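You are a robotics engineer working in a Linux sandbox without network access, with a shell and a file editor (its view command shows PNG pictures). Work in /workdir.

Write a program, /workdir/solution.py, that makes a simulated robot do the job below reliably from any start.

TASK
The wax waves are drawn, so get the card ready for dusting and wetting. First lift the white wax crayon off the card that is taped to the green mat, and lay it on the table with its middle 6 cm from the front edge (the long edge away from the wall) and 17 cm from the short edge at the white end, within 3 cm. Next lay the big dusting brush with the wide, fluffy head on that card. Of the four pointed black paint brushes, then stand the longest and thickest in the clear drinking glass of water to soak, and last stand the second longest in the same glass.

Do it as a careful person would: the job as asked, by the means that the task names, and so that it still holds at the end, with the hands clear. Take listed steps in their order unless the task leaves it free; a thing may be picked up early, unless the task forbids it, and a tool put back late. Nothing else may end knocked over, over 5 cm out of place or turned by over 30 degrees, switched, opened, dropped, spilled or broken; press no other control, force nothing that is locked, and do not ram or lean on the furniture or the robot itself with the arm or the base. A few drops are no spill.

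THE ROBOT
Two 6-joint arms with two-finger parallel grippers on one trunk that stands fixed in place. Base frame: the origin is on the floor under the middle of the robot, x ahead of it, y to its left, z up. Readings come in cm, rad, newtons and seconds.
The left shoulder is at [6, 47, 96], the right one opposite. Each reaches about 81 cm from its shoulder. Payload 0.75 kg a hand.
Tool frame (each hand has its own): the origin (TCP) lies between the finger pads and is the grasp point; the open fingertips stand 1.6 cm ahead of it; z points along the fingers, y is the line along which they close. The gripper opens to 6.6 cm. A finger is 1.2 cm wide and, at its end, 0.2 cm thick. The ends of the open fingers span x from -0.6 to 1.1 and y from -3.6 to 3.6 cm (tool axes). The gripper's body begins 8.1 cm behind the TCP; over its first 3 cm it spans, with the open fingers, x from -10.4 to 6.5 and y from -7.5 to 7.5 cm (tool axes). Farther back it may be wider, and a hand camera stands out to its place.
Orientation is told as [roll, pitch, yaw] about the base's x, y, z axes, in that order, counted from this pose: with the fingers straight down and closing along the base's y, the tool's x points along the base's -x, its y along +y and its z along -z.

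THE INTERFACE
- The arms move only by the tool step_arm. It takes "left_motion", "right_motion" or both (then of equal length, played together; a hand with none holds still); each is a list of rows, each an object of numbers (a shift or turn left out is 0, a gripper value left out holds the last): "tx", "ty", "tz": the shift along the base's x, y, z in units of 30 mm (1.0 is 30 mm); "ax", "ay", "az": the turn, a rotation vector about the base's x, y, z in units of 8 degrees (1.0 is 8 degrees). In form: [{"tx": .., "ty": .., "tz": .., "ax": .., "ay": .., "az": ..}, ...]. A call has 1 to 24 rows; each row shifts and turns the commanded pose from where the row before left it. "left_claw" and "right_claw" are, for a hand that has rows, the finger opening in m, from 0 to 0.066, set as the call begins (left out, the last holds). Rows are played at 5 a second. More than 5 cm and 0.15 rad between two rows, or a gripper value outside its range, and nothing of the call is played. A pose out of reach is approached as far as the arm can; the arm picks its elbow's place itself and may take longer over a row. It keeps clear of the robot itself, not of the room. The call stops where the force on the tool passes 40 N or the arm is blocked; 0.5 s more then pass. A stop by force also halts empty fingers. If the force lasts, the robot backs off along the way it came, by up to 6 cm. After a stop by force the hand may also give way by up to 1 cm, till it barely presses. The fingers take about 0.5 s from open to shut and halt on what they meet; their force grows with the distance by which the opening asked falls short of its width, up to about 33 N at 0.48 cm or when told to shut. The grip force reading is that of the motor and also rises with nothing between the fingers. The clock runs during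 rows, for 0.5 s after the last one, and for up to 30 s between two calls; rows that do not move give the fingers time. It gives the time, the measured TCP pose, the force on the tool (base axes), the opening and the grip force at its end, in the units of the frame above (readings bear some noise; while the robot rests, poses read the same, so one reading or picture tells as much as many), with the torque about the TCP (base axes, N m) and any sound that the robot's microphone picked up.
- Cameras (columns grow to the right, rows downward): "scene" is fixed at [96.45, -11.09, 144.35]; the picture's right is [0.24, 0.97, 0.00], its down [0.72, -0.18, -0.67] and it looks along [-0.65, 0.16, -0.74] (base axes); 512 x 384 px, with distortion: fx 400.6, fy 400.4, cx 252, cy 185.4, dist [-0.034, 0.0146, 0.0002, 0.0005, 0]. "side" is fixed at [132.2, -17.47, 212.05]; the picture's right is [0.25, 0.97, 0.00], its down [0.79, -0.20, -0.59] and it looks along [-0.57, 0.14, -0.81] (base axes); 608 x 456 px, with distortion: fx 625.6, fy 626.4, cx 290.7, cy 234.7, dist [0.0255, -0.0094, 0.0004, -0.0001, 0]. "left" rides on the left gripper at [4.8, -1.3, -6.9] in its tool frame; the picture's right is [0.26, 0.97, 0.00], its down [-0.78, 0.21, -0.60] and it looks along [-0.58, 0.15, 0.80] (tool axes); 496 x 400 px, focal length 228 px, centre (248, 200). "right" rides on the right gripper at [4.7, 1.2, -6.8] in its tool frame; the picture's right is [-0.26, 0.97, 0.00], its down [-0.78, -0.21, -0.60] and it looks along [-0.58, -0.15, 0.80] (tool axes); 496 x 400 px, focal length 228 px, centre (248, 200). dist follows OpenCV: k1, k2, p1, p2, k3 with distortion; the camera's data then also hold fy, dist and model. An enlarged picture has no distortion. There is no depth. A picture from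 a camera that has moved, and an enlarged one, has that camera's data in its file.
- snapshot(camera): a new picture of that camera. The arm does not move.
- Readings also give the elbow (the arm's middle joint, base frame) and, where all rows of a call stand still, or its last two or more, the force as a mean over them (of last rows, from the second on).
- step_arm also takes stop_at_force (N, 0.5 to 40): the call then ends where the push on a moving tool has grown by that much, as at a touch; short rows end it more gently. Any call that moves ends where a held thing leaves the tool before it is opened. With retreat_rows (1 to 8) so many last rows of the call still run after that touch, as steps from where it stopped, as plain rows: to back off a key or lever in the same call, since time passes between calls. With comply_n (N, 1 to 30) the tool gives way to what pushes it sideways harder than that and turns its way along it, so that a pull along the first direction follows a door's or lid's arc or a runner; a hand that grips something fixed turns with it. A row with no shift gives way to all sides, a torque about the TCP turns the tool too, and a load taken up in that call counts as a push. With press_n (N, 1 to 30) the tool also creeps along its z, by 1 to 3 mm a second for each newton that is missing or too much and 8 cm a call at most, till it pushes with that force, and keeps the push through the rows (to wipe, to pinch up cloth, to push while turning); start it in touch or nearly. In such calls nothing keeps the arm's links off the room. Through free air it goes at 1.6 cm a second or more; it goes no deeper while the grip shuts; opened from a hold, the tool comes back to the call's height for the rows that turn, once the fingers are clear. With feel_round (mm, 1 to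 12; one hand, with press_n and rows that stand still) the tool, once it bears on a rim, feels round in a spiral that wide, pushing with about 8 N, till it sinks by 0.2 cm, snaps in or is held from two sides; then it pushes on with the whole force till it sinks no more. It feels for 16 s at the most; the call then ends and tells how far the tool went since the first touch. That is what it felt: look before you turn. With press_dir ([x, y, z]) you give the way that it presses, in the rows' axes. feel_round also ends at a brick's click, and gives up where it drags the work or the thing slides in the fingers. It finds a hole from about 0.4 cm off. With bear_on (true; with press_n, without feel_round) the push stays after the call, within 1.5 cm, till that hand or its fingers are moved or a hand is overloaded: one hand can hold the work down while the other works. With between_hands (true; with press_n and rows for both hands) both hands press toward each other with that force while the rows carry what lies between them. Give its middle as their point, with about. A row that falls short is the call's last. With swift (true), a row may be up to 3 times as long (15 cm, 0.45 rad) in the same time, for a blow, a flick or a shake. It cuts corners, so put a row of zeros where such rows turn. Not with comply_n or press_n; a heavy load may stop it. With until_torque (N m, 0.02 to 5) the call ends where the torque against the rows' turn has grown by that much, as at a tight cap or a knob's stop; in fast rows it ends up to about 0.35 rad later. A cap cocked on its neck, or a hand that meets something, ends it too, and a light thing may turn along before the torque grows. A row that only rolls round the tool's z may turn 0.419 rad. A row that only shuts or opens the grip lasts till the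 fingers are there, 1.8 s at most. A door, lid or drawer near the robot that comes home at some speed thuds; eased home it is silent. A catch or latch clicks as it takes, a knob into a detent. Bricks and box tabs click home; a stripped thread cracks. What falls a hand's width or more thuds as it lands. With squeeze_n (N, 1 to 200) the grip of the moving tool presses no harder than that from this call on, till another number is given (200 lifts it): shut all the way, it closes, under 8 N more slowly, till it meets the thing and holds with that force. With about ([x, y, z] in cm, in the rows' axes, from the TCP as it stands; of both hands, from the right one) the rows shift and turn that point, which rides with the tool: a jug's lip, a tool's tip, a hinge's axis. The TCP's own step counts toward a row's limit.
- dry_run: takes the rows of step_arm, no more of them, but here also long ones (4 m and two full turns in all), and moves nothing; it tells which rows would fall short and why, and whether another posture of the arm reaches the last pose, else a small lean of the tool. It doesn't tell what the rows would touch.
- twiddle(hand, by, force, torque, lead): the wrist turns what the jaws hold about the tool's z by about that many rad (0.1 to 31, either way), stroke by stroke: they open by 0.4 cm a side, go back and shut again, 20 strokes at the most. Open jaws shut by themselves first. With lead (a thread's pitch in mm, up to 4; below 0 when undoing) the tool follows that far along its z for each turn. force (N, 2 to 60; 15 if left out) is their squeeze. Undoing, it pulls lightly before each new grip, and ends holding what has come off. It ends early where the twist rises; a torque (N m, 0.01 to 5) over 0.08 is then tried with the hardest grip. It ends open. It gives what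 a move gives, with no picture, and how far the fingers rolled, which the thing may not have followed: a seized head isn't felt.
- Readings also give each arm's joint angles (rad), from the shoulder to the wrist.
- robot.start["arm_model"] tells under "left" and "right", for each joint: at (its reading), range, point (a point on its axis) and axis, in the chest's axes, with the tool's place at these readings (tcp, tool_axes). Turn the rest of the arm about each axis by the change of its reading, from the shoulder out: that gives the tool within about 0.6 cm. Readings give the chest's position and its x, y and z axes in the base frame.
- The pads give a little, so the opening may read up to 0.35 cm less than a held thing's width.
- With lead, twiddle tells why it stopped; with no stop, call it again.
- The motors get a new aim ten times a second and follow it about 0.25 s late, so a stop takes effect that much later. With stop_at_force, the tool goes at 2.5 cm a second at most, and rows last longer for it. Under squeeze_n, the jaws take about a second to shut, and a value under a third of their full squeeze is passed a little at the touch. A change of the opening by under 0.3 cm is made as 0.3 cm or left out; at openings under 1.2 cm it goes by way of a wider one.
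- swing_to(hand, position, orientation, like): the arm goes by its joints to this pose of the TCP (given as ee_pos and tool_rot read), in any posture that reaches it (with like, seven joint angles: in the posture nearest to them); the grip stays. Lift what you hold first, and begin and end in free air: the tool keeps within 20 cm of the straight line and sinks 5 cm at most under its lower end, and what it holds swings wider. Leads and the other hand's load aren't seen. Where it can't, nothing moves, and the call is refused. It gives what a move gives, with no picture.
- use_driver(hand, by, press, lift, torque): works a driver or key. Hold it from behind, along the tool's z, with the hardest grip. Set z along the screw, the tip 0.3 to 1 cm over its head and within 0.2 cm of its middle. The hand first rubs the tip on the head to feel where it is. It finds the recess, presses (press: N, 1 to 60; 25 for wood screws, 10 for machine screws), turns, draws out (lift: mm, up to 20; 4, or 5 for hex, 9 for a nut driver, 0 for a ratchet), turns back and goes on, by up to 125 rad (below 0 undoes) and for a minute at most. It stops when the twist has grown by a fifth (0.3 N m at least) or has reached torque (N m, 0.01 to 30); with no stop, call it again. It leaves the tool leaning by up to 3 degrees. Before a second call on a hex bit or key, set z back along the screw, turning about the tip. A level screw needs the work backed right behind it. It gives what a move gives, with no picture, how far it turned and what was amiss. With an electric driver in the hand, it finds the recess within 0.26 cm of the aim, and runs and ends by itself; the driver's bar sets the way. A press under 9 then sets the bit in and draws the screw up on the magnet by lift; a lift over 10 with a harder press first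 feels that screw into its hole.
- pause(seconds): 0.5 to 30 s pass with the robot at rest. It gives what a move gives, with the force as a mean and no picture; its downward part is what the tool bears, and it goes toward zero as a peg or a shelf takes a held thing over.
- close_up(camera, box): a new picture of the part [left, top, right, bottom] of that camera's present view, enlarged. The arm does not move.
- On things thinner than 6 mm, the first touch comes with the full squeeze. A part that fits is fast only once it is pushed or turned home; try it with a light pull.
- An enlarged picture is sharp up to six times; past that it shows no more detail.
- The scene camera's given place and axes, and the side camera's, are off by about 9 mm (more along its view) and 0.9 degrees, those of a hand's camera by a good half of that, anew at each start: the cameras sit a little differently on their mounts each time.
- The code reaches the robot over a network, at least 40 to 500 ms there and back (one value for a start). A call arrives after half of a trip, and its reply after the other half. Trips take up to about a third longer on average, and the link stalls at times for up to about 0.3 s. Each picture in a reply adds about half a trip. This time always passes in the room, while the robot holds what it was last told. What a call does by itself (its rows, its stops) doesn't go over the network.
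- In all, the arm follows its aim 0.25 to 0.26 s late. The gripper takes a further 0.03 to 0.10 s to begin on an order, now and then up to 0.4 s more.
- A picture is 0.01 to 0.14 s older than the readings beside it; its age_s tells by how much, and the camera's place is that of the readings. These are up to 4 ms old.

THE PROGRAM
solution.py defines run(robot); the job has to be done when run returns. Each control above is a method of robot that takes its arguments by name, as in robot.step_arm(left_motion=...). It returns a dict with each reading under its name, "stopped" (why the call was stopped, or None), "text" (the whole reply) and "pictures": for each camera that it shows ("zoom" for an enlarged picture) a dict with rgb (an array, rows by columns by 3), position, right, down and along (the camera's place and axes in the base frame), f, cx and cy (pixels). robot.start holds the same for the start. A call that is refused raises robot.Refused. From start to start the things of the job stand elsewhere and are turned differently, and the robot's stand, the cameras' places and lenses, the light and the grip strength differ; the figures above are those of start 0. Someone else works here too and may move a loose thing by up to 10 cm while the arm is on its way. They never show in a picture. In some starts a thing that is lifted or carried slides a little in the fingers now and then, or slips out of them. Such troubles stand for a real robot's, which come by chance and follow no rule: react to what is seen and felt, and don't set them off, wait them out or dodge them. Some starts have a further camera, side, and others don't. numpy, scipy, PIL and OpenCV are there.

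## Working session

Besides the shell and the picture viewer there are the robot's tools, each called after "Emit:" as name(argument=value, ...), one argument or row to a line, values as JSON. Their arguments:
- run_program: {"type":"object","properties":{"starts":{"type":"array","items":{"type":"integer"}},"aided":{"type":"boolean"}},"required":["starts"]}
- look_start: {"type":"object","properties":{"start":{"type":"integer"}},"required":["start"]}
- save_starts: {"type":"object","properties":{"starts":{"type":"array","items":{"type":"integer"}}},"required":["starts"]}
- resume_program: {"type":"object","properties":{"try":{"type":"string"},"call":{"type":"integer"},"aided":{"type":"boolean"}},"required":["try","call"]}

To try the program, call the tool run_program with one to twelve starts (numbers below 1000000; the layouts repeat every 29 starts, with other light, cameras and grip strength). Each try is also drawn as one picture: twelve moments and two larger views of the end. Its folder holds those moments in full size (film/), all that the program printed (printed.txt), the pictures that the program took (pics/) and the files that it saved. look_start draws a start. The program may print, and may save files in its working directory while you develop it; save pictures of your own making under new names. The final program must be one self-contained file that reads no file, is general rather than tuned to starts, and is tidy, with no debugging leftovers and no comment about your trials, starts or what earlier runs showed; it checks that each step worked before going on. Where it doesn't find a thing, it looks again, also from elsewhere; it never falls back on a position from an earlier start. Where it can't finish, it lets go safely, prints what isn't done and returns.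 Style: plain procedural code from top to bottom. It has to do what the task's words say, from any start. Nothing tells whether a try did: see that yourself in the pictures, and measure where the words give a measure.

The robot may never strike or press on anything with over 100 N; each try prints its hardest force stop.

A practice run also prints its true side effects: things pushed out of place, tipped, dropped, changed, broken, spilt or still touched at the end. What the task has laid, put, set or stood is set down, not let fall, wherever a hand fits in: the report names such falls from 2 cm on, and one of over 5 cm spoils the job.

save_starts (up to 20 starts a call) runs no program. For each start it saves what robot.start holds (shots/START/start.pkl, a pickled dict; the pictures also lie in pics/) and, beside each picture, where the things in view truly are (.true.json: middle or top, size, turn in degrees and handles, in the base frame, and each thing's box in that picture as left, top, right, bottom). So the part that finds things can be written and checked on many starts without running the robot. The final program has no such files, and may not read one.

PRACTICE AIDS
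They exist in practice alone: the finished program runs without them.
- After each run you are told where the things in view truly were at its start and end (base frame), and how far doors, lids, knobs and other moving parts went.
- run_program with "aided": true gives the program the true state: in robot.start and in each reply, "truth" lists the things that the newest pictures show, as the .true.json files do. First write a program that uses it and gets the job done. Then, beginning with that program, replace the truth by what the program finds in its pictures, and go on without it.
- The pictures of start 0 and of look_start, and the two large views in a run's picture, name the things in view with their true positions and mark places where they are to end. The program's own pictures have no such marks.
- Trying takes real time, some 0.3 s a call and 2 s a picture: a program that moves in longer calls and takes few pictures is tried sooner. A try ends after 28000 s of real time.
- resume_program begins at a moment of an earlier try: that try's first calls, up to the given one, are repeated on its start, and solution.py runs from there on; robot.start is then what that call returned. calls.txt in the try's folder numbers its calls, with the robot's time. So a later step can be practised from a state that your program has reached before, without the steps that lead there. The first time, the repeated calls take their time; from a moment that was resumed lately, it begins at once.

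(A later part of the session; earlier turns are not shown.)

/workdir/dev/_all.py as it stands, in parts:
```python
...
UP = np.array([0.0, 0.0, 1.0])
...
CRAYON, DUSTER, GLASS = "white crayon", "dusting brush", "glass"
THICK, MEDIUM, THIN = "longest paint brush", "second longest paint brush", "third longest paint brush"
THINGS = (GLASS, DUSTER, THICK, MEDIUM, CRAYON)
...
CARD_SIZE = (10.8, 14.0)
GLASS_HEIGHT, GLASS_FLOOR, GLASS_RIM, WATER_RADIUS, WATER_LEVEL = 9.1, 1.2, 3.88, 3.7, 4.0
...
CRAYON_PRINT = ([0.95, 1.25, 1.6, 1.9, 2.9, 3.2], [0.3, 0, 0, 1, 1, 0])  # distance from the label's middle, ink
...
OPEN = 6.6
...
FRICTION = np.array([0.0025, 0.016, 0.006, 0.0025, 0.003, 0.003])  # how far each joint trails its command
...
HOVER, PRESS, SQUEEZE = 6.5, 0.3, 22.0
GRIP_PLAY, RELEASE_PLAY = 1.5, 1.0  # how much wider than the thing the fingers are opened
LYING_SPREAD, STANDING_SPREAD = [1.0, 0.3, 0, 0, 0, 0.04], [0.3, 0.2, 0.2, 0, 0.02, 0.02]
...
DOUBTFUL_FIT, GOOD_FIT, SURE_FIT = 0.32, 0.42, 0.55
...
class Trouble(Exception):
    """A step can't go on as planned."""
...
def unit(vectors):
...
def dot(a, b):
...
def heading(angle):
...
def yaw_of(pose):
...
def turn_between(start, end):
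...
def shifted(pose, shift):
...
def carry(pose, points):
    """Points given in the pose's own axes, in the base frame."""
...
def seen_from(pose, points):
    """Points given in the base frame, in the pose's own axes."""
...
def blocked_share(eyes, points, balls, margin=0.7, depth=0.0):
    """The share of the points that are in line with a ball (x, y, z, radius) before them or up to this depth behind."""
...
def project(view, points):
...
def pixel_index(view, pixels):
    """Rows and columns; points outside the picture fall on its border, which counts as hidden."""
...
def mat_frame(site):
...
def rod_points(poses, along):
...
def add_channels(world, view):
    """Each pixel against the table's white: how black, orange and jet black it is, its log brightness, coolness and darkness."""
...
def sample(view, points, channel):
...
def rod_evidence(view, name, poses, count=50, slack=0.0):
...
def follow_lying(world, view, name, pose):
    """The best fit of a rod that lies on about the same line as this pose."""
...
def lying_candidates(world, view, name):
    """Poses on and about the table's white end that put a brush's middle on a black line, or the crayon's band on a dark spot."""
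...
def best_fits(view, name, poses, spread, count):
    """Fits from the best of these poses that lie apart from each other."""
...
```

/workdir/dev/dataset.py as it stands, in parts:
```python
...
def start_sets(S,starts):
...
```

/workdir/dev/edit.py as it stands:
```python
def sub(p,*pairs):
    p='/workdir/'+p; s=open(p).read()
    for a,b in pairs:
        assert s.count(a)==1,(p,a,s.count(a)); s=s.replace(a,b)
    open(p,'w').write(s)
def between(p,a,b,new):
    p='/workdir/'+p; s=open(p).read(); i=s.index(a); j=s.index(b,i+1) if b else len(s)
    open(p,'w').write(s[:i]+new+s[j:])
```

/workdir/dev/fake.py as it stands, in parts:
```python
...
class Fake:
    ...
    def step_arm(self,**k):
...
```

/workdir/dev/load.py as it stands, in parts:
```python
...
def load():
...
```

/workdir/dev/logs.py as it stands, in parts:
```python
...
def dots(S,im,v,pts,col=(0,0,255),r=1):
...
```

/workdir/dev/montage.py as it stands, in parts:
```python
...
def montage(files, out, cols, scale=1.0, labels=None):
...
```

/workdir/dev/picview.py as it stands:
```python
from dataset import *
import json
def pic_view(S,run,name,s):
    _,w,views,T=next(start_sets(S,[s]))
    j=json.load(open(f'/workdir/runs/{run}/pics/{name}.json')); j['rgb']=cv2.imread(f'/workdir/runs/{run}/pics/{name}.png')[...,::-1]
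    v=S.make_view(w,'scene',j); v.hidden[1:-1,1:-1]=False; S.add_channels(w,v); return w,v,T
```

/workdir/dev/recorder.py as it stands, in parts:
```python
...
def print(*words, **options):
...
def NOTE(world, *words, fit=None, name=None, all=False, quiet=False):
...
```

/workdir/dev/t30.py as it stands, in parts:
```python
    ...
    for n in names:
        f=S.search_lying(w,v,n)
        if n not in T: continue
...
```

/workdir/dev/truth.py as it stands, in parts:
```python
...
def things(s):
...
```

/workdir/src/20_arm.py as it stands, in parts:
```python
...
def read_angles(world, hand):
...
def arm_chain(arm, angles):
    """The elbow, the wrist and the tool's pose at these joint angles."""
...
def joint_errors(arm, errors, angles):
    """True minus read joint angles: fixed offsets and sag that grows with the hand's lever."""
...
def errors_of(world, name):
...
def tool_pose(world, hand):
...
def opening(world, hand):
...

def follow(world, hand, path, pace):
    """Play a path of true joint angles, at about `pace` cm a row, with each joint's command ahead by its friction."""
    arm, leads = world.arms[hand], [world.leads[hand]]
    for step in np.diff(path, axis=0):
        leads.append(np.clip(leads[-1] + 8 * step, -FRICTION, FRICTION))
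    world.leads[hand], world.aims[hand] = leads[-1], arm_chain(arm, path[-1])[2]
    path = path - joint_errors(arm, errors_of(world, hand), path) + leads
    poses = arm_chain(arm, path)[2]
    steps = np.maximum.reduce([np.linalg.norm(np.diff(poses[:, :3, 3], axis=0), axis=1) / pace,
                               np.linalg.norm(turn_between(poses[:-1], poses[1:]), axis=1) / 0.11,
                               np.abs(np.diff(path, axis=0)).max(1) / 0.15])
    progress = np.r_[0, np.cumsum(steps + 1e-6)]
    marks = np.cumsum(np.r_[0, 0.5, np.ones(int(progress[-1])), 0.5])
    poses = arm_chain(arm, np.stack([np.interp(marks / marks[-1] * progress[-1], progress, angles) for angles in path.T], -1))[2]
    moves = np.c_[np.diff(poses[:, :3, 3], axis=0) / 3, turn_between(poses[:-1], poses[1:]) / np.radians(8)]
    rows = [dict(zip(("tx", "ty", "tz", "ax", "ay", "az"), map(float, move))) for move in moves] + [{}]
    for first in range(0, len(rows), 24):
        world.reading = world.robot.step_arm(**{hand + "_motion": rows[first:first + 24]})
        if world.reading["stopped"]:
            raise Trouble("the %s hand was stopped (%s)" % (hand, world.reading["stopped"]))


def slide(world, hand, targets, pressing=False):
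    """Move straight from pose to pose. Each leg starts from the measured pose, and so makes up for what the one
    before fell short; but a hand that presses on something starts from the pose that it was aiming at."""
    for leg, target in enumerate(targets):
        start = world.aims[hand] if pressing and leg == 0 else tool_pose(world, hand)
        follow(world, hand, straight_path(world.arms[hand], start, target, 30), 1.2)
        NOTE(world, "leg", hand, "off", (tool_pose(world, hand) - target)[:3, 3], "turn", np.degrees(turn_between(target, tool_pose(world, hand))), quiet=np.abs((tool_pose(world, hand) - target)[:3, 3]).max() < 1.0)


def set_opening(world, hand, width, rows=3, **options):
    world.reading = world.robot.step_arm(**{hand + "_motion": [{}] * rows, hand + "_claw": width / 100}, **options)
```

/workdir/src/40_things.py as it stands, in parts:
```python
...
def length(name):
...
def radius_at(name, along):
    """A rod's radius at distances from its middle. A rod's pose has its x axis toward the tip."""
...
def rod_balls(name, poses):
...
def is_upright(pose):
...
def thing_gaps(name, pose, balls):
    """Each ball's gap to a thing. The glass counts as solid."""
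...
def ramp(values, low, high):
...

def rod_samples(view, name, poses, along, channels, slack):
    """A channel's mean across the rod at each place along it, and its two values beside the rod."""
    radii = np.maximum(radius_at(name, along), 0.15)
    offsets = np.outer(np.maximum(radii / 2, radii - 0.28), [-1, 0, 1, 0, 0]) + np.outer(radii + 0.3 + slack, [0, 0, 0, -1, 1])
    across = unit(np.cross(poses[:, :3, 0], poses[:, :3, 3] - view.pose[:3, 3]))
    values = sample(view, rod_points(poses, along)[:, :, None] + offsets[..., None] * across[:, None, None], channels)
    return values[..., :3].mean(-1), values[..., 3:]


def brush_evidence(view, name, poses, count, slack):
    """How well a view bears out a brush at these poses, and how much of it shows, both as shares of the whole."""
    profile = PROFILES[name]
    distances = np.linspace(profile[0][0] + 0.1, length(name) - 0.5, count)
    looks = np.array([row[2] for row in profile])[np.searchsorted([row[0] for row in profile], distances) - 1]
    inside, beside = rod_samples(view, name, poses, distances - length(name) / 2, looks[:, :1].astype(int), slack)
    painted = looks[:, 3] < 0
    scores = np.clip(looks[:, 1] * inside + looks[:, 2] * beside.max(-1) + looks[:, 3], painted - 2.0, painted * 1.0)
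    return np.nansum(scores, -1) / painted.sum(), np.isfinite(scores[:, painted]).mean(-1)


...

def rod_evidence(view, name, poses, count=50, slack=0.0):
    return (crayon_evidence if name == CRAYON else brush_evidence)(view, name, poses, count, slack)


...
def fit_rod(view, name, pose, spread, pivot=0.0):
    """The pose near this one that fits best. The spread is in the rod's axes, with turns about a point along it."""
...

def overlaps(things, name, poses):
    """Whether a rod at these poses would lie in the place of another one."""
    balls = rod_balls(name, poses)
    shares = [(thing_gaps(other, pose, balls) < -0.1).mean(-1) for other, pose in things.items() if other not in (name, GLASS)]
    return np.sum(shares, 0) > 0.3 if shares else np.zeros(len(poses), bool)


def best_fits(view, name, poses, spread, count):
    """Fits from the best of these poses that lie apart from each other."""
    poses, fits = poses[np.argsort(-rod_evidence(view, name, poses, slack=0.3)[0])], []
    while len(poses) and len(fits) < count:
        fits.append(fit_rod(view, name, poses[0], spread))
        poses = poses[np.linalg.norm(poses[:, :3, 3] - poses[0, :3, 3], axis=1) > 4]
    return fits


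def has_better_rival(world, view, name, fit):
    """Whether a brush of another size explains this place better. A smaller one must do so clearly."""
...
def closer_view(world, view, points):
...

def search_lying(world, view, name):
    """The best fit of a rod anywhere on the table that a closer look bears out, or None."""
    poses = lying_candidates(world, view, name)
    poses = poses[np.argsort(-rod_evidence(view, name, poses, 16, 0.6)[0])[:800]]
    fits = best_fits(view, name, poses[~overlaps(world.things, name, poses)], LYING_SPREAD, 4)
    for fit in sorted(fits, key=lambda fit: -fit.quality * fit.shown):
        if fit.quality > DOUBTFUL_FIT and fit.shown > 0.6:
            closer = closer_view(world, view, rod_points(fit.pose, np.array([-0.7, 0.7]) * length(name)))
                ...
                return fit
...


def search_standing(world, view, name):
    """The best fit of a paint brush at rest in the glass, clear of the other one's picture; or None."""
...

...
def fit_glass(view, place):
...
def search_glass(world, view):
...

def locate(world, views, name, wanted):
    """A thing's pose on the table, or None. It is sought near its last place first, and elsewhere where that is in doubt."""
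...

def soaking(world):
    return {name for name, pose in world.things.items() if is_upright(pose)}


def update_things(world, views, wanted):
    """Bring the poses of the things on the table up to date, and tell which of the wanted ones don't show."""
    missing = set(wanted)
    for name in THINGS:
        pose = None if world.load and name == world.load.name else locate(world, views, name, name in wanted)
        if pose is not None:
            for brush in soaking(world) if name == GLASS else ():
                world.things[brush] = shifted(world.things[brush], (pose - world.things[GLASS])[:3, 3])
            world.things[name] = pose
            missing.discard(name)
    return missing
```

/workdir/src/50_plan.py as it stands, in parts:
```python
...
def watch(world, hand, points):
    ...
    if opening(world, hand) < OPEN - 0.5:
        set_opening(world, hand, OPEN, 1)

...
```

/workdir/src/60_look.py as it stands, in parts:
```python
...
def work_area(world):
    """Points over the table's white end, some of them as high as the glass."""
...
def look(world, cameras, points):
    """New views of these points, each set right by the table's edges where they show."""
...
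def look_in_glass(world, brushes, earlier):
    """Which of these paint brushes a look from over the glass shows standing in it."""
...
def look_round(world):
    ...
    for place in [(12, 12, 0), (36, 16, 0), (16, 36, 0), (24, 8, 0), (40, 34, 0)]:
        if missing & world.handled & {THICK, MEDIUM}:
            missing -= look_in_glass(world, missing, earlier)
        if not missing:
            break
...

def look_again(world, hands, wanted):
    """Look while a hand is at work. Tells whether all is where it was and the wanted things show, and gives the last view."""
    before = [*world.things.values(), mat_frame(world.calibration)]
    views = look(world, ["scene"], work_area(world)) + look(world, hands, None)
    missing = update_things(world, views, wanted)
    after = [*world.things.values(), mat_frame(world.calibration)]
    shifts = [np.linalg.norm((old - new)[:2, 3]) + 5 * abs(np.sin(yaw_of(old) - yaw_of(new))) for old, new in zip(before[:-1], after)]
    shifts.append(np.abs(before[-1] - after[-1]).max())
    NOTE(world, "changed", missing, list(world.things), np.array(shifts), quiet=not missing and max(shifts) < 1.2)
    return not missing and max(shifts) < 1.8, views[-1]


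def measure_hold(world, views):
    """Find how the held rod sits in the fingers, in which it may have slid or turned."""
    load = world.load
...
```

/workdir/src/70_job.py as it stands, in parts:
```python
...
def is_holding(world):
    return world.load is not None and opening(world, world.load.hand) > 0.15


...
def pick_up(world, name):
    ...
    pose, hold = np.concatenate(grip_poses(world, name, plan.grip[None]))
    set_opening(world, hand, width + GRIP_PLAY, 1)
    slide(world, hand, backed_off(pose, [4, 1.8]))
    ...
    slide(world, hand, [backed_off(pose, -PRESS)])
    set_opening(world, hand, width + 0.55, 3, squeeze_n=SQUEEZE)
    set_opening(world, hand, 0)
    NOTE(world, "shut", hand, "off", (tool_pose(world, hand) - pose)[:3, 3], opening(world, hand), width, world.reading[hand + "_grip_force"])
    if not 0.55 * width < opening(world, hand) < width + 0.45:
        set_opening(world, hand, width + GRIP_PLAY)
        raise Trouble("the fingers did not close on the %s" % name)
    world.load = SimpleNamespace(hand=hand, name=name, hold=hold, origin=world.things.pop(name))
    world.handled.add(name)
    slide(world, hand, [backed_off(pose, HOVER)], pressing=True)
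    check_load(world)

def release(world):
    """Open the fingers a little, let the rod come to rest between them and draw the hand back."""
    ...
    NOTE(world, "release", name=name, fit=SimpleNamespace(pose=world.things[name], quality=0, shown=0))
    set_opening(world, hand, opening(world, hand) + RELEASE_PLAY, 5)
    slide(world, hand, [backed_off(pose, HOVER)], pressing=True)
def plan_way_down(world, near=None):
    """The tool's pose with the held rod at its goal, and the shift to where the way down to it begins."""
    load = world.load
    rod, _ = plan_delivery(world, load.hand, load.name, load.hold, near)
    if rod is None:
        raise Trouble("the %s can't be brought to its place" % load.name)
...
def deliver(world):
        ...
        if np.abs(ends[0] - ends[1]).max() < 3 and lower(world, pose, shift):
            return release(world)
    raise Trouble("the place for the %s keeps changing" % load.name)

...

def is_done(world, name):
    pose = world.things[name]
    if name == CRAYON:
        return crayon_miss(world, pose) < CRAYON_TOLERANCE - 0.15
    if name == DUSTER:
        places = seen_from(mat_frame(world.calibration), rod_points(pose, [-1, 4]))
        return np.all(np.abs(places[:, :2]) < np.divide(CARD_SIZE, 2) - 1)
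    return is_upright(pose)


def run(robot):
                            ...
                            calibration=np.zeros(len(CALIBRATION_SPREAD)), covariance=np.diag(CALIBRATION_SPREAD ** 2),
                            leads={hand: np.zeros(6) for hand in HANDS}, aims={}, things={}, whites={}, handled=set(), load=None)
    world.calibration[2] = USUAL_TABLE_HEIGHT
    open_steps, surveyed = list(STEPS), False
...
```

```bash
cd /workdir; export OPENBLAS_NUM_THREADS=1; cat > dev/t34.py <<'EOF'
"""crayon score: true against best false"""
from logs import *
import time
S=load(); n=S.CRAYON
if len(sys.argv)>1: exec(open(sys.argv[1]).read(),S.__dict__)
D=pickle.load(open('/tmp/crayon.pkl','rb')); R=[]; t0=time.time()
def strip(v,P,e):
    ac=S.unit(np.cross(P[:3,0],P[:3,3]-v.pose[:3,3]))
    a,b=np.meshgrid(np.arange(-5.5,5.5,.04),np.arange(-1.4,1.4,.04)); pts=P[:3,3]+a[...,None]*P[:3,0]+b[...,None]*ac
    im=cv2.imdecode(e['png'],1); return np.clip(im[S.pixel_index(v,S.project(v,pts))]*1.3,0,255).astype(np.uint8)
for e in D:
    ch=np.zeros(e['ch'].shape[:2]+(6,),np.float32); ch[...,3]=e['ch'][...,0]; ch[...,5]=e['ch'][...,1]
    v=S.SimpleNamespace(pose=e['pose'],focal=e['focal'],centre=e['centre'],channels=ch,hidden=np.isnan(ch[...,3]))
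    w=S.SimpleNamespace(calibration=e['cal'],things={})
    f=S.follow_lying(w,v,n,e['P']); res=v.focal/np.linalg.norm(e['P'][:3,3]-v.pose[:3,3])
    err=(f.pose-e['P'])[:3,3]@e['P'][:3,:3]; dy=np.degrees(np.arcsin(np.sin(S.yaw_of(f.pose)-S.yaw_of(e['P']))))
    poses=S.lying_candidates(w,v,n); fq=-1; fp=e['P']; found=-1
    if len(poses):
        poses=poses[np.argsort(-S.rod_evidence(v,n,poses,16,0.6)[0])[:800]]
        for g in S.best_fits(v,n,poses,S.LYING_SPREAD,4):
            if np.linalg.norm((g.pose-e['P'])[:2,3])>2:
                if g.quality>fq and g.shown>.6: fq,fp=g.quality,g.pose
            else: found=g.quality
    R.append((f.quality,f.shown,fq,err[0],err[1],dy,res,found,e['lab'],strip(v,f.pose,e),strip(v,fp,e)))
A=np.array([r[:8] for r in R]); ok=A[:,1]>.5
print('n',ok.sum(),'time',time.time()-t0)
print('true q',np.percentile(A[ok,0],[0,2,5,10,25,50]),' found',np.percentile(A[ok,7],[0,2,5,10,25,50]))
print('false q',np.percentile(A[:,2],[50,75,90,95,98,100]))
for lab,m in (('far',ok&(A[:,6]<10)),('near',ok&(A[:,6]>=10))):
    print(lab,m.sum(),'q',np.percentile(A[m,0],[0,5,25]),'along',np.percentile(np.abs(A[m,3]),[5,50,95,100]),'across',np.percentile(np.abs(A[m,4]),[50,95,100]),'yaw',np.percentile(np.abs(A[m,5]),[50,95,100]))
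lo=sorted([r for r in R if r[1]>.5],key=lambda r:r[0])[:20]; hi=sorted(R,key=lambda r:-r[2])[:20]
montage([r[9] for r in lo]+[r[10] for r in hi],'dev/m1.png',5,1,['T %s %.2f r%.0f'%(r[8],r[0],r[6]) for r in lo]+['F %s %.2f r%.0f'%(r[8],r[2],r[6]) for r in hi])
EOF
cat > /tmp/v1.py <<'EOF'
def crayon_evidence(view, name, poses, count, slack):
    along = np.linspace(-3.8, 3.8, count)
    across = unit(np.cross(poses[:, :3, 0], poses[:, :3, 3] - view.pose[:3, 3]))
    offsets = np.array([-0.28, -0.14, 0, 0.14, 0.28, -0.8 - slack / 3, 0.8 + slack / 3])
    rows = sample(view, rod_points(poses, along)[:, None] + offsets[:, None, None] * across[:, None, None], 3)
    shown = np.isfinite(rows[:, :5]).mean((1, 2)) > 0.9
    rows = np.nan_to_num(rows - np.nanmean(np.where(np.isfinite(rows).any(-1, keepdims=True), rows, 0), -1, keepdims=True))
    rows = gaussian_filter1d(rows, count / 35) - gaussian_filter1d(rows, count / 5)
    ink = np.interp(np.abs(along), *CRAYON_PRINT)
    ink = unit(gaussian_filter1d(ink, count / 5) - gaussian_filter1d(ink, count / 35))
    inside = rows[:, :5].mean(1)
    halves = np.stack([along < 0, along > 0]) * ink
    bands = inside @ halves.T
    beside = np.maximum(rows[:, 5:] @ halves.T, 0).mean(1)
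    likeness = (bands - beside).sum(-1) - 0.25 * np.abs(bands[:, 0] - bands[:, 1])
    likeness /= np.sqrt(dot(inside, inside) + 0.001 * count)
    return (2.5 * likeness - 1.3) * shown, shown * 1
EOF
python dev/t34.py; python dev/t34.py /tmp/v1.py
```

```text
n 165 time 107.72514653205872
true q [-0.87 -0.58 -0.43  0.12  0.56  0.7 ]  found [-1.   -1.   -1.   -1.    0.43  0.7 ]
false q [0.14 0.3  0.38 0.53 0.7  0.78]
far 142 q [-0.87 -0.51  0.53] along [0.3  0.76 3.52 7.76] across [0.11 0.32 0.99] yaw [0.64 5.21 8.41]
near 23 q [0.15 0.24 0.62] along [0.34 0.59 1.1  1.18] across [0.16 0.32 0.34] yaw [0.42 1.74 2.09]
n 167 time 177.70993280410767
true q [-0.69 -0.19 -0.12  0.42  0.8   0.9 ]  found [-1.   -1.   -1.   -1.    0.52  0.89]
false q [0.8  0.94 1.   1.03 1.05 1.1 ]
far 144 q [-0.69 -0.13  0.78] along [0.36 0.74 6.73 9.63] across [0.08 0.34 0.69] yaw [1.23 6.82 8.45]
near 23 q [0.42 0.73 0.89] along [0.3  0.59 1.12 1.38] across [0.11 0.36 0.38] yaw [0.59 3.38 4.  ]
```

View /workdir/dev/m1.png

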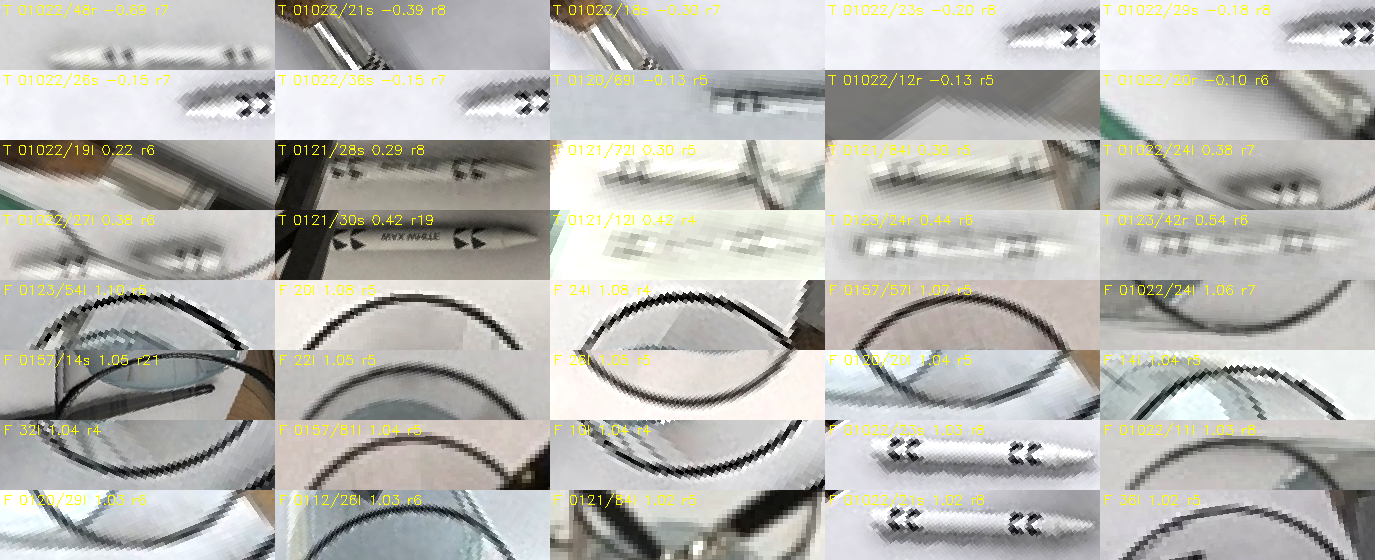

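```bash
cd /workdir; export OPENBLAS_NUM_THREADS=1; sed -i "s/^for e in D:/for e in [e for e in D if not e['lab'].startswith('01022')]:/" dev/t34.py; cat > /tmp/v2.py <<'EOF'
def crayon_evidence(view, name, poses, count, slack):
    along = np.linspace(-3.8, 3.8, count)
    across = unit(np.cross(poses[:, :3, 0], poses[:, :3, 3] - view.pose[:3, 3]))
    offsets = np.array([-0.26, -0.09, 0.09, 0.26, -0.8 - slack / 3, 0.8 + slack / 3])
    rows = sample(view, rod_points(poses, along)[:, None] + offsets[:, None, None] * across[:, None, None], 3)
    shown = np.isfinite(rows)
    rows = np.where(shown, rows - np.nansum(rows, -1, keepdims=True) / np.maximum(shown.sum(-1, keepdims=True), 1), 0)
    band_pass = gaussian_filter1d(np.eye(count), count / 35) - gaussian_filter1d(np.eye(count), count / 5)
    inside, beside = rows[:, :4].mean(1) @ band_pass, rows[:, 4:] @ band_pass
    bands = inside @ (np.stack([along < 0, along > 0]) * unit(-np.interp(np.abs(along), *CRAYON_PRINT) @ band_pass)).T
    clutter = np.sort(dot(beside, beside)) @ [3, 0.4]
    likeness = (bands.sum(-1) - 0.25 * np.ptp(bands, axis=-1)) / np.sqrt(dot(inside, inside) + clutter + 0.001 * count)
    share = np.where(shown.mean((1, 2)) > 0.85, 1, 0)
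    return (2.5 * likeness - 1.3) * share, share
EOF
(python dev/t34.py > /tmp/o1; ) & sleep 5; python dev/t34.py /tmp/v2.py > /tmp/o2; wait; cat /tmp/o1 /tmp/o2
```

```text
n 153 time 130.25821924209595
true q [-0.13  0.04  0.15  0.37  0.61  0.74]  found [-1.   -1.   -1.   -1.    0.57  0.72]
false q [0.14 0.29 0.36 0.42 0.54 0.67]
far 130 q [-0.13  0.14  0.61] along [0.28 0.73 1.09 6.9 ] across [0.09 0.26 0.45] yaw [0.58 2.23 5.46]
near 23 q [0.15 0.24 0.62] along [0.34 0.59 1.1  1.18] across [0.16 0.32 0.34] yaw [0.42 1.74 2.09]
n 156 time 127.49248838424683
true q [-0.25  0.17  0.55  0.76  0.88  0.96]  found [-1.   -1.    0.3   0.75  0.88  0.96]
false q [0.38 0.51 0.64 0.68 0.72 0.85]
far 132 q [-0.25  0.37  0.88] along [0.34 0.72 1.02 6.88] across [0.08 0.31 0.45] yaw [0.86 3.16 7.01]
near 24 q [0.75 0.76 0.87] along [0.36 0.57 1.13 1.35] across [0.06 0.23 0.25] yaw [0.45 3.   4.11]
```

View /workdir/dev/m1.png

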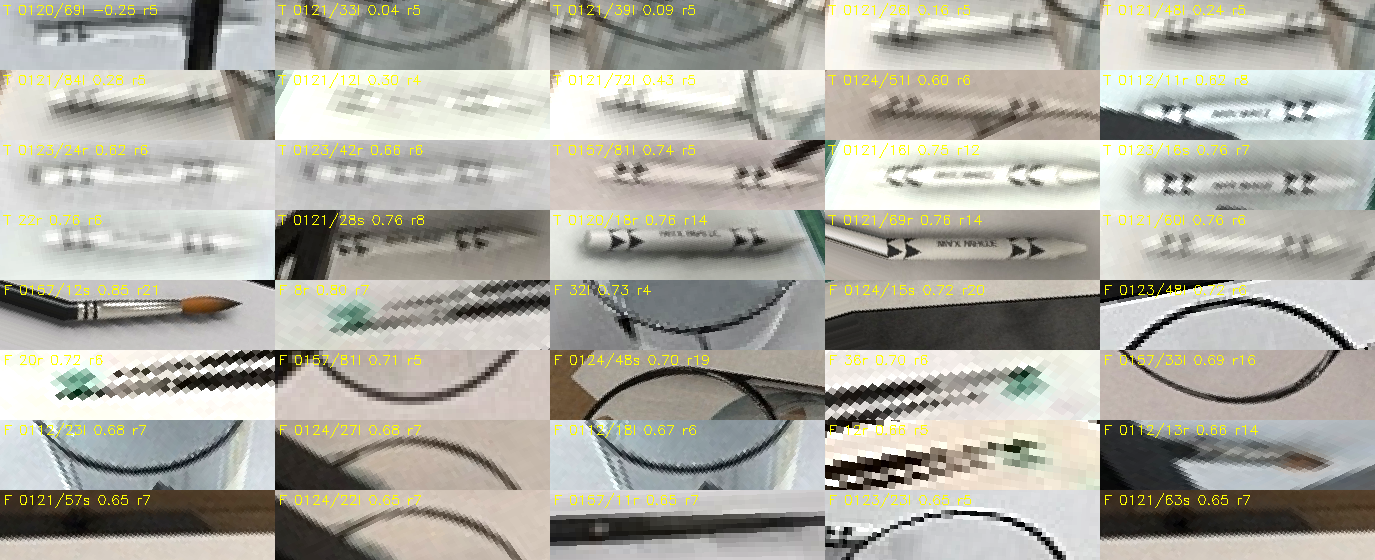

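```bash
cd /workdir; export OPENBLAS_NUM_THREADS=1; cat > /tmp/e.py <<'EOF'
import sys; sys.path.insert(0,'/workdir/dev')
from edit import *
between('src/40_things.py','def rod_samples','def brush_evidence','''def rod_samples(view, poses, along, offsets, channels):
    """A channel's values at places along a rod, and at each of them at offsets across it as the camera sees it."""
    across = unit(np.cross(poses[:, :3, 0], poses[:, :3, 3] - view.pose[:3, 3]))
    return sample(view, rod_points(poses, along)[:, :, None] + offsets[..., None] * across[:, None, None], channels)


''')
sub('src/40_things.py',('''    inside, beside = rod_samples(view, name, poses, distances - length(name) / 2, looks[:, :1].astype(int), slack)
    painted = looks[:, 3] < 0
    scores = np.clip(looks[:, 1] * inside + looks[:, 2] * beside.max(-1) + looks[:, 3], painted - 2.0, painted * 1.0)
''','''    along = distances - length(name) / 2
    radii = np.maximum(radius_at(name, along), 0.15)
    offsets = np.outer(np.maximum(radii / 2, radii - 0.28), [-1, 0, 1, 0, 0]) + np.outer(radii + 0.3 + slack, [0, 0, 0, -1, 1])
    values = rod_samples(view, poses, along, offsets, looks[:, :1].astype(int))
    inside, beside, painted = values[..., :3].mean(-1), values[..., 3:].max(-1), looks[:, 3] < 0
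    scores = np.clip(looks[:, 1] * inside + looks[:, 2] * beside + looks[:, 3], painted - 2.0, painted * 1.0)
'''))
between('src/40_things.py','def crayon_evidence','def rod_evidence','''def crayon_evidence(view, name, poses, count, slack):
    """The same for the crayon, which is white on white: by its two printed bands, with no marks beside them."""
    along, aside = np.linspace(-3.8, 3.8, count), 0.8 + slack / 3
    rows = np.swapaxes(rod_samples(view, poses, along, np.array([-0.26, -0.09, 0.09, 0.26, -aside, aside]), 3), 1, 2)
    shown = np.isfinite(rows)
    light = np.nansum(rows, -1, keepdims=True) / np.maximum(shown.sum(-1, keepdims=True), 1)
    band_pass = gaussian_filter1d(np.eye(count), count / 35) - gaussian_filter1d(np.eye(count), count / 5)
    rows = np.nan_to_num(rows - light) @ band_pass
    inside, beside = rows[:, :4].mean(1), rows[:, 4:]
    bands = inside @ (np.stack([along < 0, along > 0]) * unit(-np.interp(np.abs(along), *CRAYON_PRINT) @ band_pass)).T
    clutter = np.sort(dot(beside, beside)) @ [3, 0.4]
    likeness = (bands.sum(-1) - 0.25 * np.ptp(bands, axis=-1)) / np.sqrt(dot(inside, inside) + clutter + 0.001 * count)
    too_dark = ramp(light[:, :4, 0].mean(1), -0.55, -1.0) + ramp(inside.std(1), 0.2, 0.4)
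    share = np.where(shown.mean((1, 2)) > 0.85, 1, 0)
    return (2.5 * likeness - 1.42 - too_dark) * share, share


''')
EOF
python /tmp/e.py; python dev/t34.py
```

```text
n 156 time 115.16794228553772
true q [-0.21  0.05  0.43  0.64  0.76  0.84]  found [-1.   -1.   -1.    0.19  0.73  0.83]
false q [0.2  0.34 0.5  0.54 0.59 0.7 ]
far 132 q [-0.21  0.25  0.76] along [0.34 0.72 1.08 6.88] across [0.08 0.3  0.44] yaw [0.84 3.03 7.01]
near 24 q [0.63 0.64 0.75] along [0.36 0.57 1.13 1.35] across [0.06 0.21 0.23] yaw [0.55 3.   3.34]
```

View /workdir/dev/m1.png

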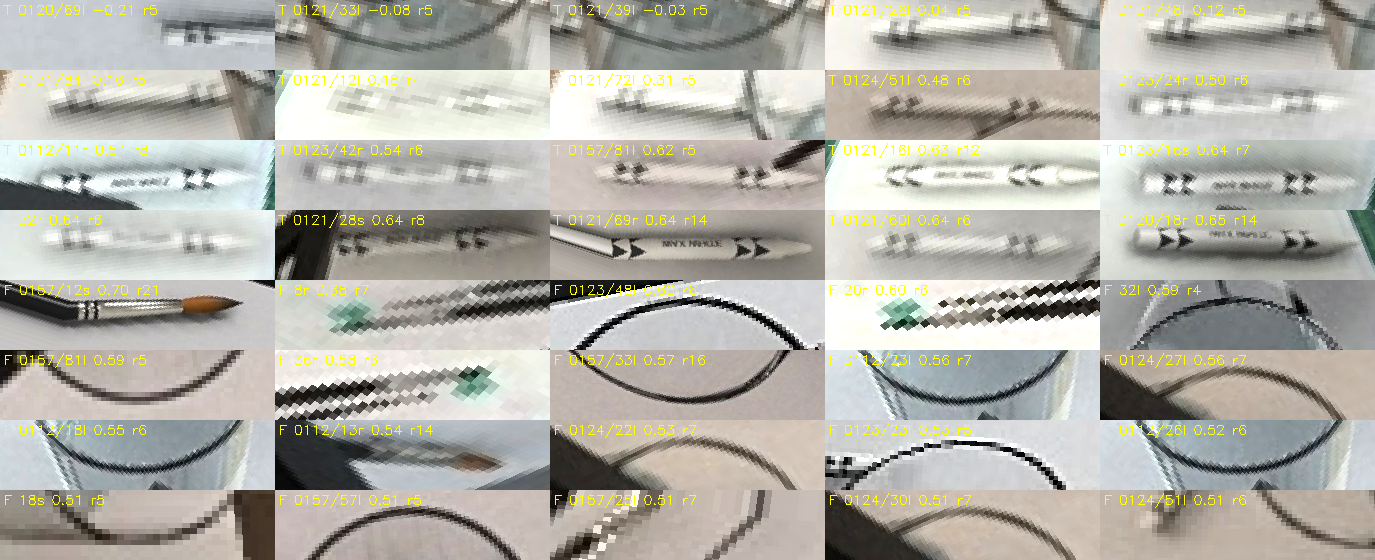

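```bash
cd /workdir; export OPENBLAS_NUM_THREADS=1; cat > /tmp/e.py <<'EOF'
import sys; sys.path.insert(0,'/workdir/dev')
from edit import *
between('src/20_arm.py','def follow(','def slide(','''def rows_between(poses):
    moves = np.c_[np.diff(poses[:, :3, 3], axis=0) / 3, turn_between(poses[:-1], poses[1:]) / np.radians(8)]
    return [dict(zip(("tx", "ty", "tz", "ax", "ay", "az"), map(float, move))) for move in moves]


def play(world, hand, rows, **options):
    """Play rows and tell why they were stopped, if they were. A stop makes the measured pose the commanded one."""
    world.reading = world.robot.step_arm(**{hand + "_motion": rows}, **options)
    if world.reading["stopped"]:
        world.leads[hand], world.aims[hand] = np.zeros(6), tool_pose(world, hand)
    return world.reading["stopped"]


def follow(world, hand, path, pace):
    """Play a path of true joint angles, at about `pace` cm a row, with each joint's command ahead by its friction."""
    arm, leads = world.arms[hand], [world.leads[hand]]
    for step in np.diff(path, axis=0):
        leads.append(np.clip(leads[-1] + 8 * step, -FRICTION, FRICTION))
    world.leads[hand], world.aims[hand] = leads[-1], arm_chain(arm, path[-1])[2]
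    path = path - joint_errors(arm, errors_of(world, hand), path) + leads
    poses = arm_chain(arm, path)[2]
    steps = np.maximum.reduce([np.linalg.norm(np.diff(poses[:, :3, 3], axis=0), axis=1) / pace,
                               np.linalg.norm(turn_between(poses[:-1], poses[1:]), axis=1) / 0.11,
                               np.abs(np.diff(path, axis=0)).max(1) / 0.15])
    progress = np.r_[0, np.cumsum(steps + 1e-6)]
    marks = np.cumsum(np.r_[0, 0.5, np.ones(int(progress[-1])), 0.5])
    path = np.stack([np.interp(marks / marks[-1] * progress[-1], progress, angles) for angles in path.T], -1)
    rows = rows_between(arm_chain(arm, path)[2]) + [{}]
    for first in range(0, len(rows), 24):
        stopped = play(world, hand, rows[first:first + 24])
        if stopped:
            raise Trouble("the %s hand was stopped (%s)" % (hand, stopped))


''')
between('src/20_arm.py','def set_opening',None,'''def set_opening(world, hand, width, wait=2, **options):
    """Move the fingers while the arm rests, with the strain of the lead on its joints taken off."""
    for _ in range(3):
        angles = read_angles(world, hand)
        rows = rows_between(arm_chain(world.arms[hand], np.array([angles + world.leads[hand], angles]))[2]) + [{}] * wait
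        world.leads[hand] = np.zeros(6)
        if not play(world, hand, rows, **{hand + "_claw": width / 100}, **options):
            return
    raise Trouble("the %s fingers are blocked" % hand)


''')
sub('src/50_plan.py',('set_opening(world, hand, OPEN, 1)','set_opening(world, hand, OPEN, 0)'))
between('src/40_things.py','def overlaps(','def best_fits','''def is_ruled_out(view, others, name, poses):
    """Whether a rod at these poses would lie in the place of another, or the crayon's print could be the glass's rim."""
    balls, shares = rod_balls(name, poses), np.zeros(len(poses))
    for other, pose in others.items():
        if other != GLASS:
            shares += (thing_gaps(other, pose, balls) < -0.1).mean(-1)
        elif name == CRAYON:
            rim = carry(pose, GLASS_RIM * heading(np.arange(24) * np.pi / 12) + GLASS_HEIGHT * UP)
            shares += blocked_share(view.pose[:3, 3], balls[..., :3], np.c_[rim, np.zeros(24)])
    return shares > 0.3


''')
between('src/40_things.py','def search_lying','def search_standing','''def search_lying(world, view, name, others):
    """The best fit of a rod anywhere on the table that shows whole and that a closer look bears out, or None."""
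    poses = lying_candidates(world, view, name)
    poses = poses[np.argsort(-rod_evidence(view, name, poses, 16, 0.6)[0])[:800]]
    fits = best_fits(view, name, poses[~is_ruled_out(view, others, name, poses)], LYING_SPREAD, 4)
    for fit in sorted(fits, key=lambda fit: -fit.quality * fit.shown):
        if fit.quality > DOUBTFUL_FIT and fit.shown > 0.85:
            closer = closer_view(world, view, rod_points(fit.pose, np.array([-0.7, 0.7]) * length(name)))
            fit = fit_rod(closer, name, fit.pose, LYING_SPREAD)
            if fit.quality > SURE_FIT and fit.shown > 0.85 and not has_better_rival(world, closer, name, fit):
                return fit
            NOTE(world, "  refused", view.camera, fit=fit, name=name)
    return None


''')
between('src/40_things.py','def locate(',None,'''def soaking(world):
    return {name for name, pose in world.things.items() if is_upright(pose)}


def fit_near(world, views, name):
    """The best fit of a thing at or near its last place, or None where no view shows that place."""
    known, fits = world.things[name], []
    for view in views:
        fit = fit_glass(view, known[:3, 3]) if name == GLASS else follow_lying(world, view, name, known)
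        NOTE(world, "  follow", view.camera, fit=fit, name=name, quiet=fit.quality > SURE_FIT or fit.shown < 0.5)
        if fit.shown > 0.5:
            fits.append(fit)
            if fit.quality > SURE_FIT:
                break
    return max(fits, key=lambda fit: fit.quality, default=None)


def update_things(world, views, wanted):
    """Bring the poses of the things on the table up to date, and tell which of the wanted ones don't show.

    Each is sought near its last place first, and everywhere if that leaves a doubt. A brush that is plainly gone is forgotten.
    """
    names = [name for name in THINGS if name not in soaking(world) and not (world.load and name == world.load.name)]
    fits = {name: fit_near(world, views, name) if name in world.things else None for name in names}
    doubtful = [name for name, fit in fits.items() if (name in wanted or fit and fit.shown > 0.7) and not (fit and fit.quality > SURE_FIT)]
    for view, name in product(views, list(doubtful)):
        if name in doubtful:
            others = {other: fit.pose for other, fit in fits.items() if fit and other not in doubtful}
            fit = search_glass(world, view) if name == GLASS else search_lying(world, view, name, others)
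            NOTE(world, "  search", view.camera, fit=fit, name=name)
            if fit and (not fits[name] or fit.quality > fits[name].quality + 0.1):
                fits[name] = fit
                doubtful.remove(name)
    found = {name: fit.pose for name, fit in fits.items() if fit and fit.quality > DOUBTFUL_FIT}
    for name in soaking(world) if GLASS in found else ():
        world.things[name] = shifted(world.things[name], (found[GLASS] - world.things[GLASS])[:3, 3])
    for name in set(doubtful) - {CRAYON, GLASS}:
        if fits[name] and fits[name].quality < 0:
            del world.things[name]
    world.things.update(found)
    return set(wanted) - set(found)


''')
between('src/60_look.py','def look_again','def measure_hold','''def look_again(world, hands, wanted):
    """Look while a hand is at work. Tells whether all is where it was and the wanted things show, and gives the last view."""
    before, mat = dict(world.things), mat_frame(world.calibration)
    views = look(world, ["scene"], work_area(world)) + look(world, hands, None)
    missing = update_things(world, views, wanted) | set(before) - set(world.things)
    shifts = [np.abs(mat - mat_frame(world.calibration)).max()]
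    for name, pose in world.things.items():
        old = before.get(name, pose)
        shifts.append(np.linalg.norm((old - pose)[:2, 3]) + 5 * abs(np.sin(yaw_of(old) - yaw_of(pose))))
    NOTE(world, "changed", missing, list(world.things), np.array(shifts), quiet=not missing and max(shifts) < 1.2)
    return not missing and max(shifts) < 1.8, views[-1]


''')
sub('src/60_look.py',('''        if missing & world.handled & {THICK, MEDIUM}:
            missing -= look_in_glass(world, missing, earlier)
''','''        if missing & world.handled & {THICK, MEDIUM}:
            missing -= look_in_glass(world, missing & world.handled, earlier)
'''))
sub('src/70_job.py',
('''    return world.load is not None and opening(world, world.load.hand) > 0.15
''','''    load = world.load
    return load is not None and opening(world, load.hand) > 0.15 and world.reading[load.hand + "_grip_force"] > 5
'''),
('set_opening(world, hand, width + GRIP_PLAY, 1)','set_opening(world, hand, width + GRIP_PLAY, 0)'),
('set_opening(world, hand, width + 0.55, 3, squeeze_n=SQUEEZE)','set_opening(world, hand, width + 0.55, squeeze_n=SQUEEZE)'),
('''    if not 0.55 * width < opening(world, hand) < width + 0.45:
        set_opening(world, hand, width + GRIP_PLAY)
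''','''    if not 0.62 * width < opening(world, hand) < width + 0.25 or seen_from(pose, tool_pose(world, hand)[None, :3, 3])[0, 2] < -0.7:
        set_opening(world, hand, width + GRIP_PLAY)
        del world.things[name]
'''),
('''    world.handled.add(name)
''','''    world.handled.add(name)
    world.set_down.discard(name)
'''),
('set_opening(world, hand, opening(world, hand) + RELEASE_PLAY, 5)','set_opening(world, hand, opening(world, hand) + RELEASE_PLAY, 4)'),
('''            return release(world)
''','''            world.set_down.add(load.name)
            return release(world)
'''),
('''def is_done(world, name):
    pose = world.things[name]
    if name == CRAYON:
''','''def is_done(world, name):
    """Whether the thing is at its place. What has merely fallen there is to be taken up and laid down properly."""
    pose = world.things[name]
    if name in (THICK, MEDIUM):
        return is_upright(pose)
    if name not in world.set_down:
        return False
    if name == CRAYON:
'''),
('''    if name == DUSTER:
        places = seen_from(mat_frame(world.calibration), rod_points(pose, [-1, 4]))
        return np.all(np.abs(places[:, :2]) < np.divide(CARD_SIZE, 2) - 1)
    return is_upright(pose)
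''','''    places = seen_from(mat_frame(world.calibration), rod_points(pose, [-1, 4]))
    return np.all(np.abs(places[:, :2]) < np.divide(CARD_SIZE, 2) - 1)
'''),
('whites={}, handled=set(), load=None)','whites={},\n                            handled=set(), set_down=set(), load=None)'))
sub('dev/load.py',('handled=set(),','handled=set(),set_down=set(),'))
sub('dev/t30.py',('S.search_lying(w,v,n)','S.search_lying(w,v,n,{k:P for k,P in T.items() if k==S.GLASS})'))
EOF
python /tmp/e.py; python dev/t30.py DUSTER,THICK > /tmp/o1 & python dev/t30.py MEDIUM,CRAYON > /tmp/o2; wait; cat /tmp/o1 /tmp/o2; dev/build.sh
```

```text
0 right longest paint brush WRONG q 0.83 shown 0.86 [-12.98  -9.82] true shown 0.00
12 right longest paint brush WRONG q 0.92 shown 0.86 [ -8.22 -20.65] true shown 0.37
27 right longest paint brush WRONG q 0.56 shown 1.00 [ 23.75 -25.41] true shown 0.00
29 right longest paint brush WRONG q 0.89 shown 0.86 [-12.81  -9.75] true shown 0.11
31 right longest paint brush WRONG q 0.95 shown 0.86 [-16.5    1.74] true shown 0.26
127.46619606018066 {'dusting brush': (45, array([0.56, 0.64, 0.81])), 'longest paint brush': (54, array([0.67, 0.77, 0.89]))}
1 left white crayon WRONG q 0.61 shown 1.00 [-12.61  12.13] true shown 0.00
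12 right second longest paint brush WRONG q 0.66 shown 1.00 [-3.2  -4.08] true shown 0.88
13 right white crayon WRONG q 0.55 shown 1.00 [ 32.17 -15.17] true shown 0.00
19 scene second longest paint brush MISSED shown 1.00 q 0.61
21 scene second longest paint brush MISSED shown 1.00 q 0.54
27 left white crayon MISSED shown 1.00 q 0.25
27 right second longest paint brush WRONG q 0.62 shown 1.00 [ 37.16 -23.51] true shown 0.35
31 right second longest paint brush WRONG q 0.74 shown 0.88 [-2.08 -6.17] true shown 0.88
32 left white crayon WRONG q 0.60 shown 1.00 [-23.37  20.76] true shown 0.00
37 scene second longest paint brush MISSED shown 1.00 q 0.46
38 scene second longest paint brush MISSED shown 1.00 q 0.60
38 left white crayon MISSED shown 1.00 q -0.00
140.65353775024414 {'second longest paint brush': (58, array([0.58, 0.72, 0.88])), 'white crayon': (81, array([0.64, 0.79, 0.9 ]))}
1626 solution.py
```

```bash
cd /workdir; export OPENBLAS_NUM_THREADS=1; cat > dev/t35.py <<'EOF'
from picview import *
S=load(); S.closer_view=lambda w,v,p:v
ims=[];labs=[]
for s,cam,n in [(12,'right',S.MEDIUM),(27,'right',S.MEDIUM),(27,'right',S.THICK),(37,'scene',S.MEDIUM),(1,'left',S.CRAYON),(32,'left',S.CRAYON)]:
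    _,w,views,T=next(start_sets(S,[s])); v=[v for v in views if v.camera==cam][0]; S.add_channels(w,v)
    f=S.search_lying(w,v,n,{k:P for k,P in T.items() if k==S.GLASS}); im=bgr(v)
    dots(S,im,v,S.rod_points(T[n],np.linspace(-.5,.5,5)*S.length(n)),(0,255,0))
    if f: dots(S,im,v,S.rod_points(f.pose,np.linspace(-.5,.5,5)*S.length(n)))
    ims.append(im); labs.append(f'{s} {n}')
montage(ims,'dev/m1.png',3,1,labs)
EOF
python dev/t35.py
```

```text
(no output)
```

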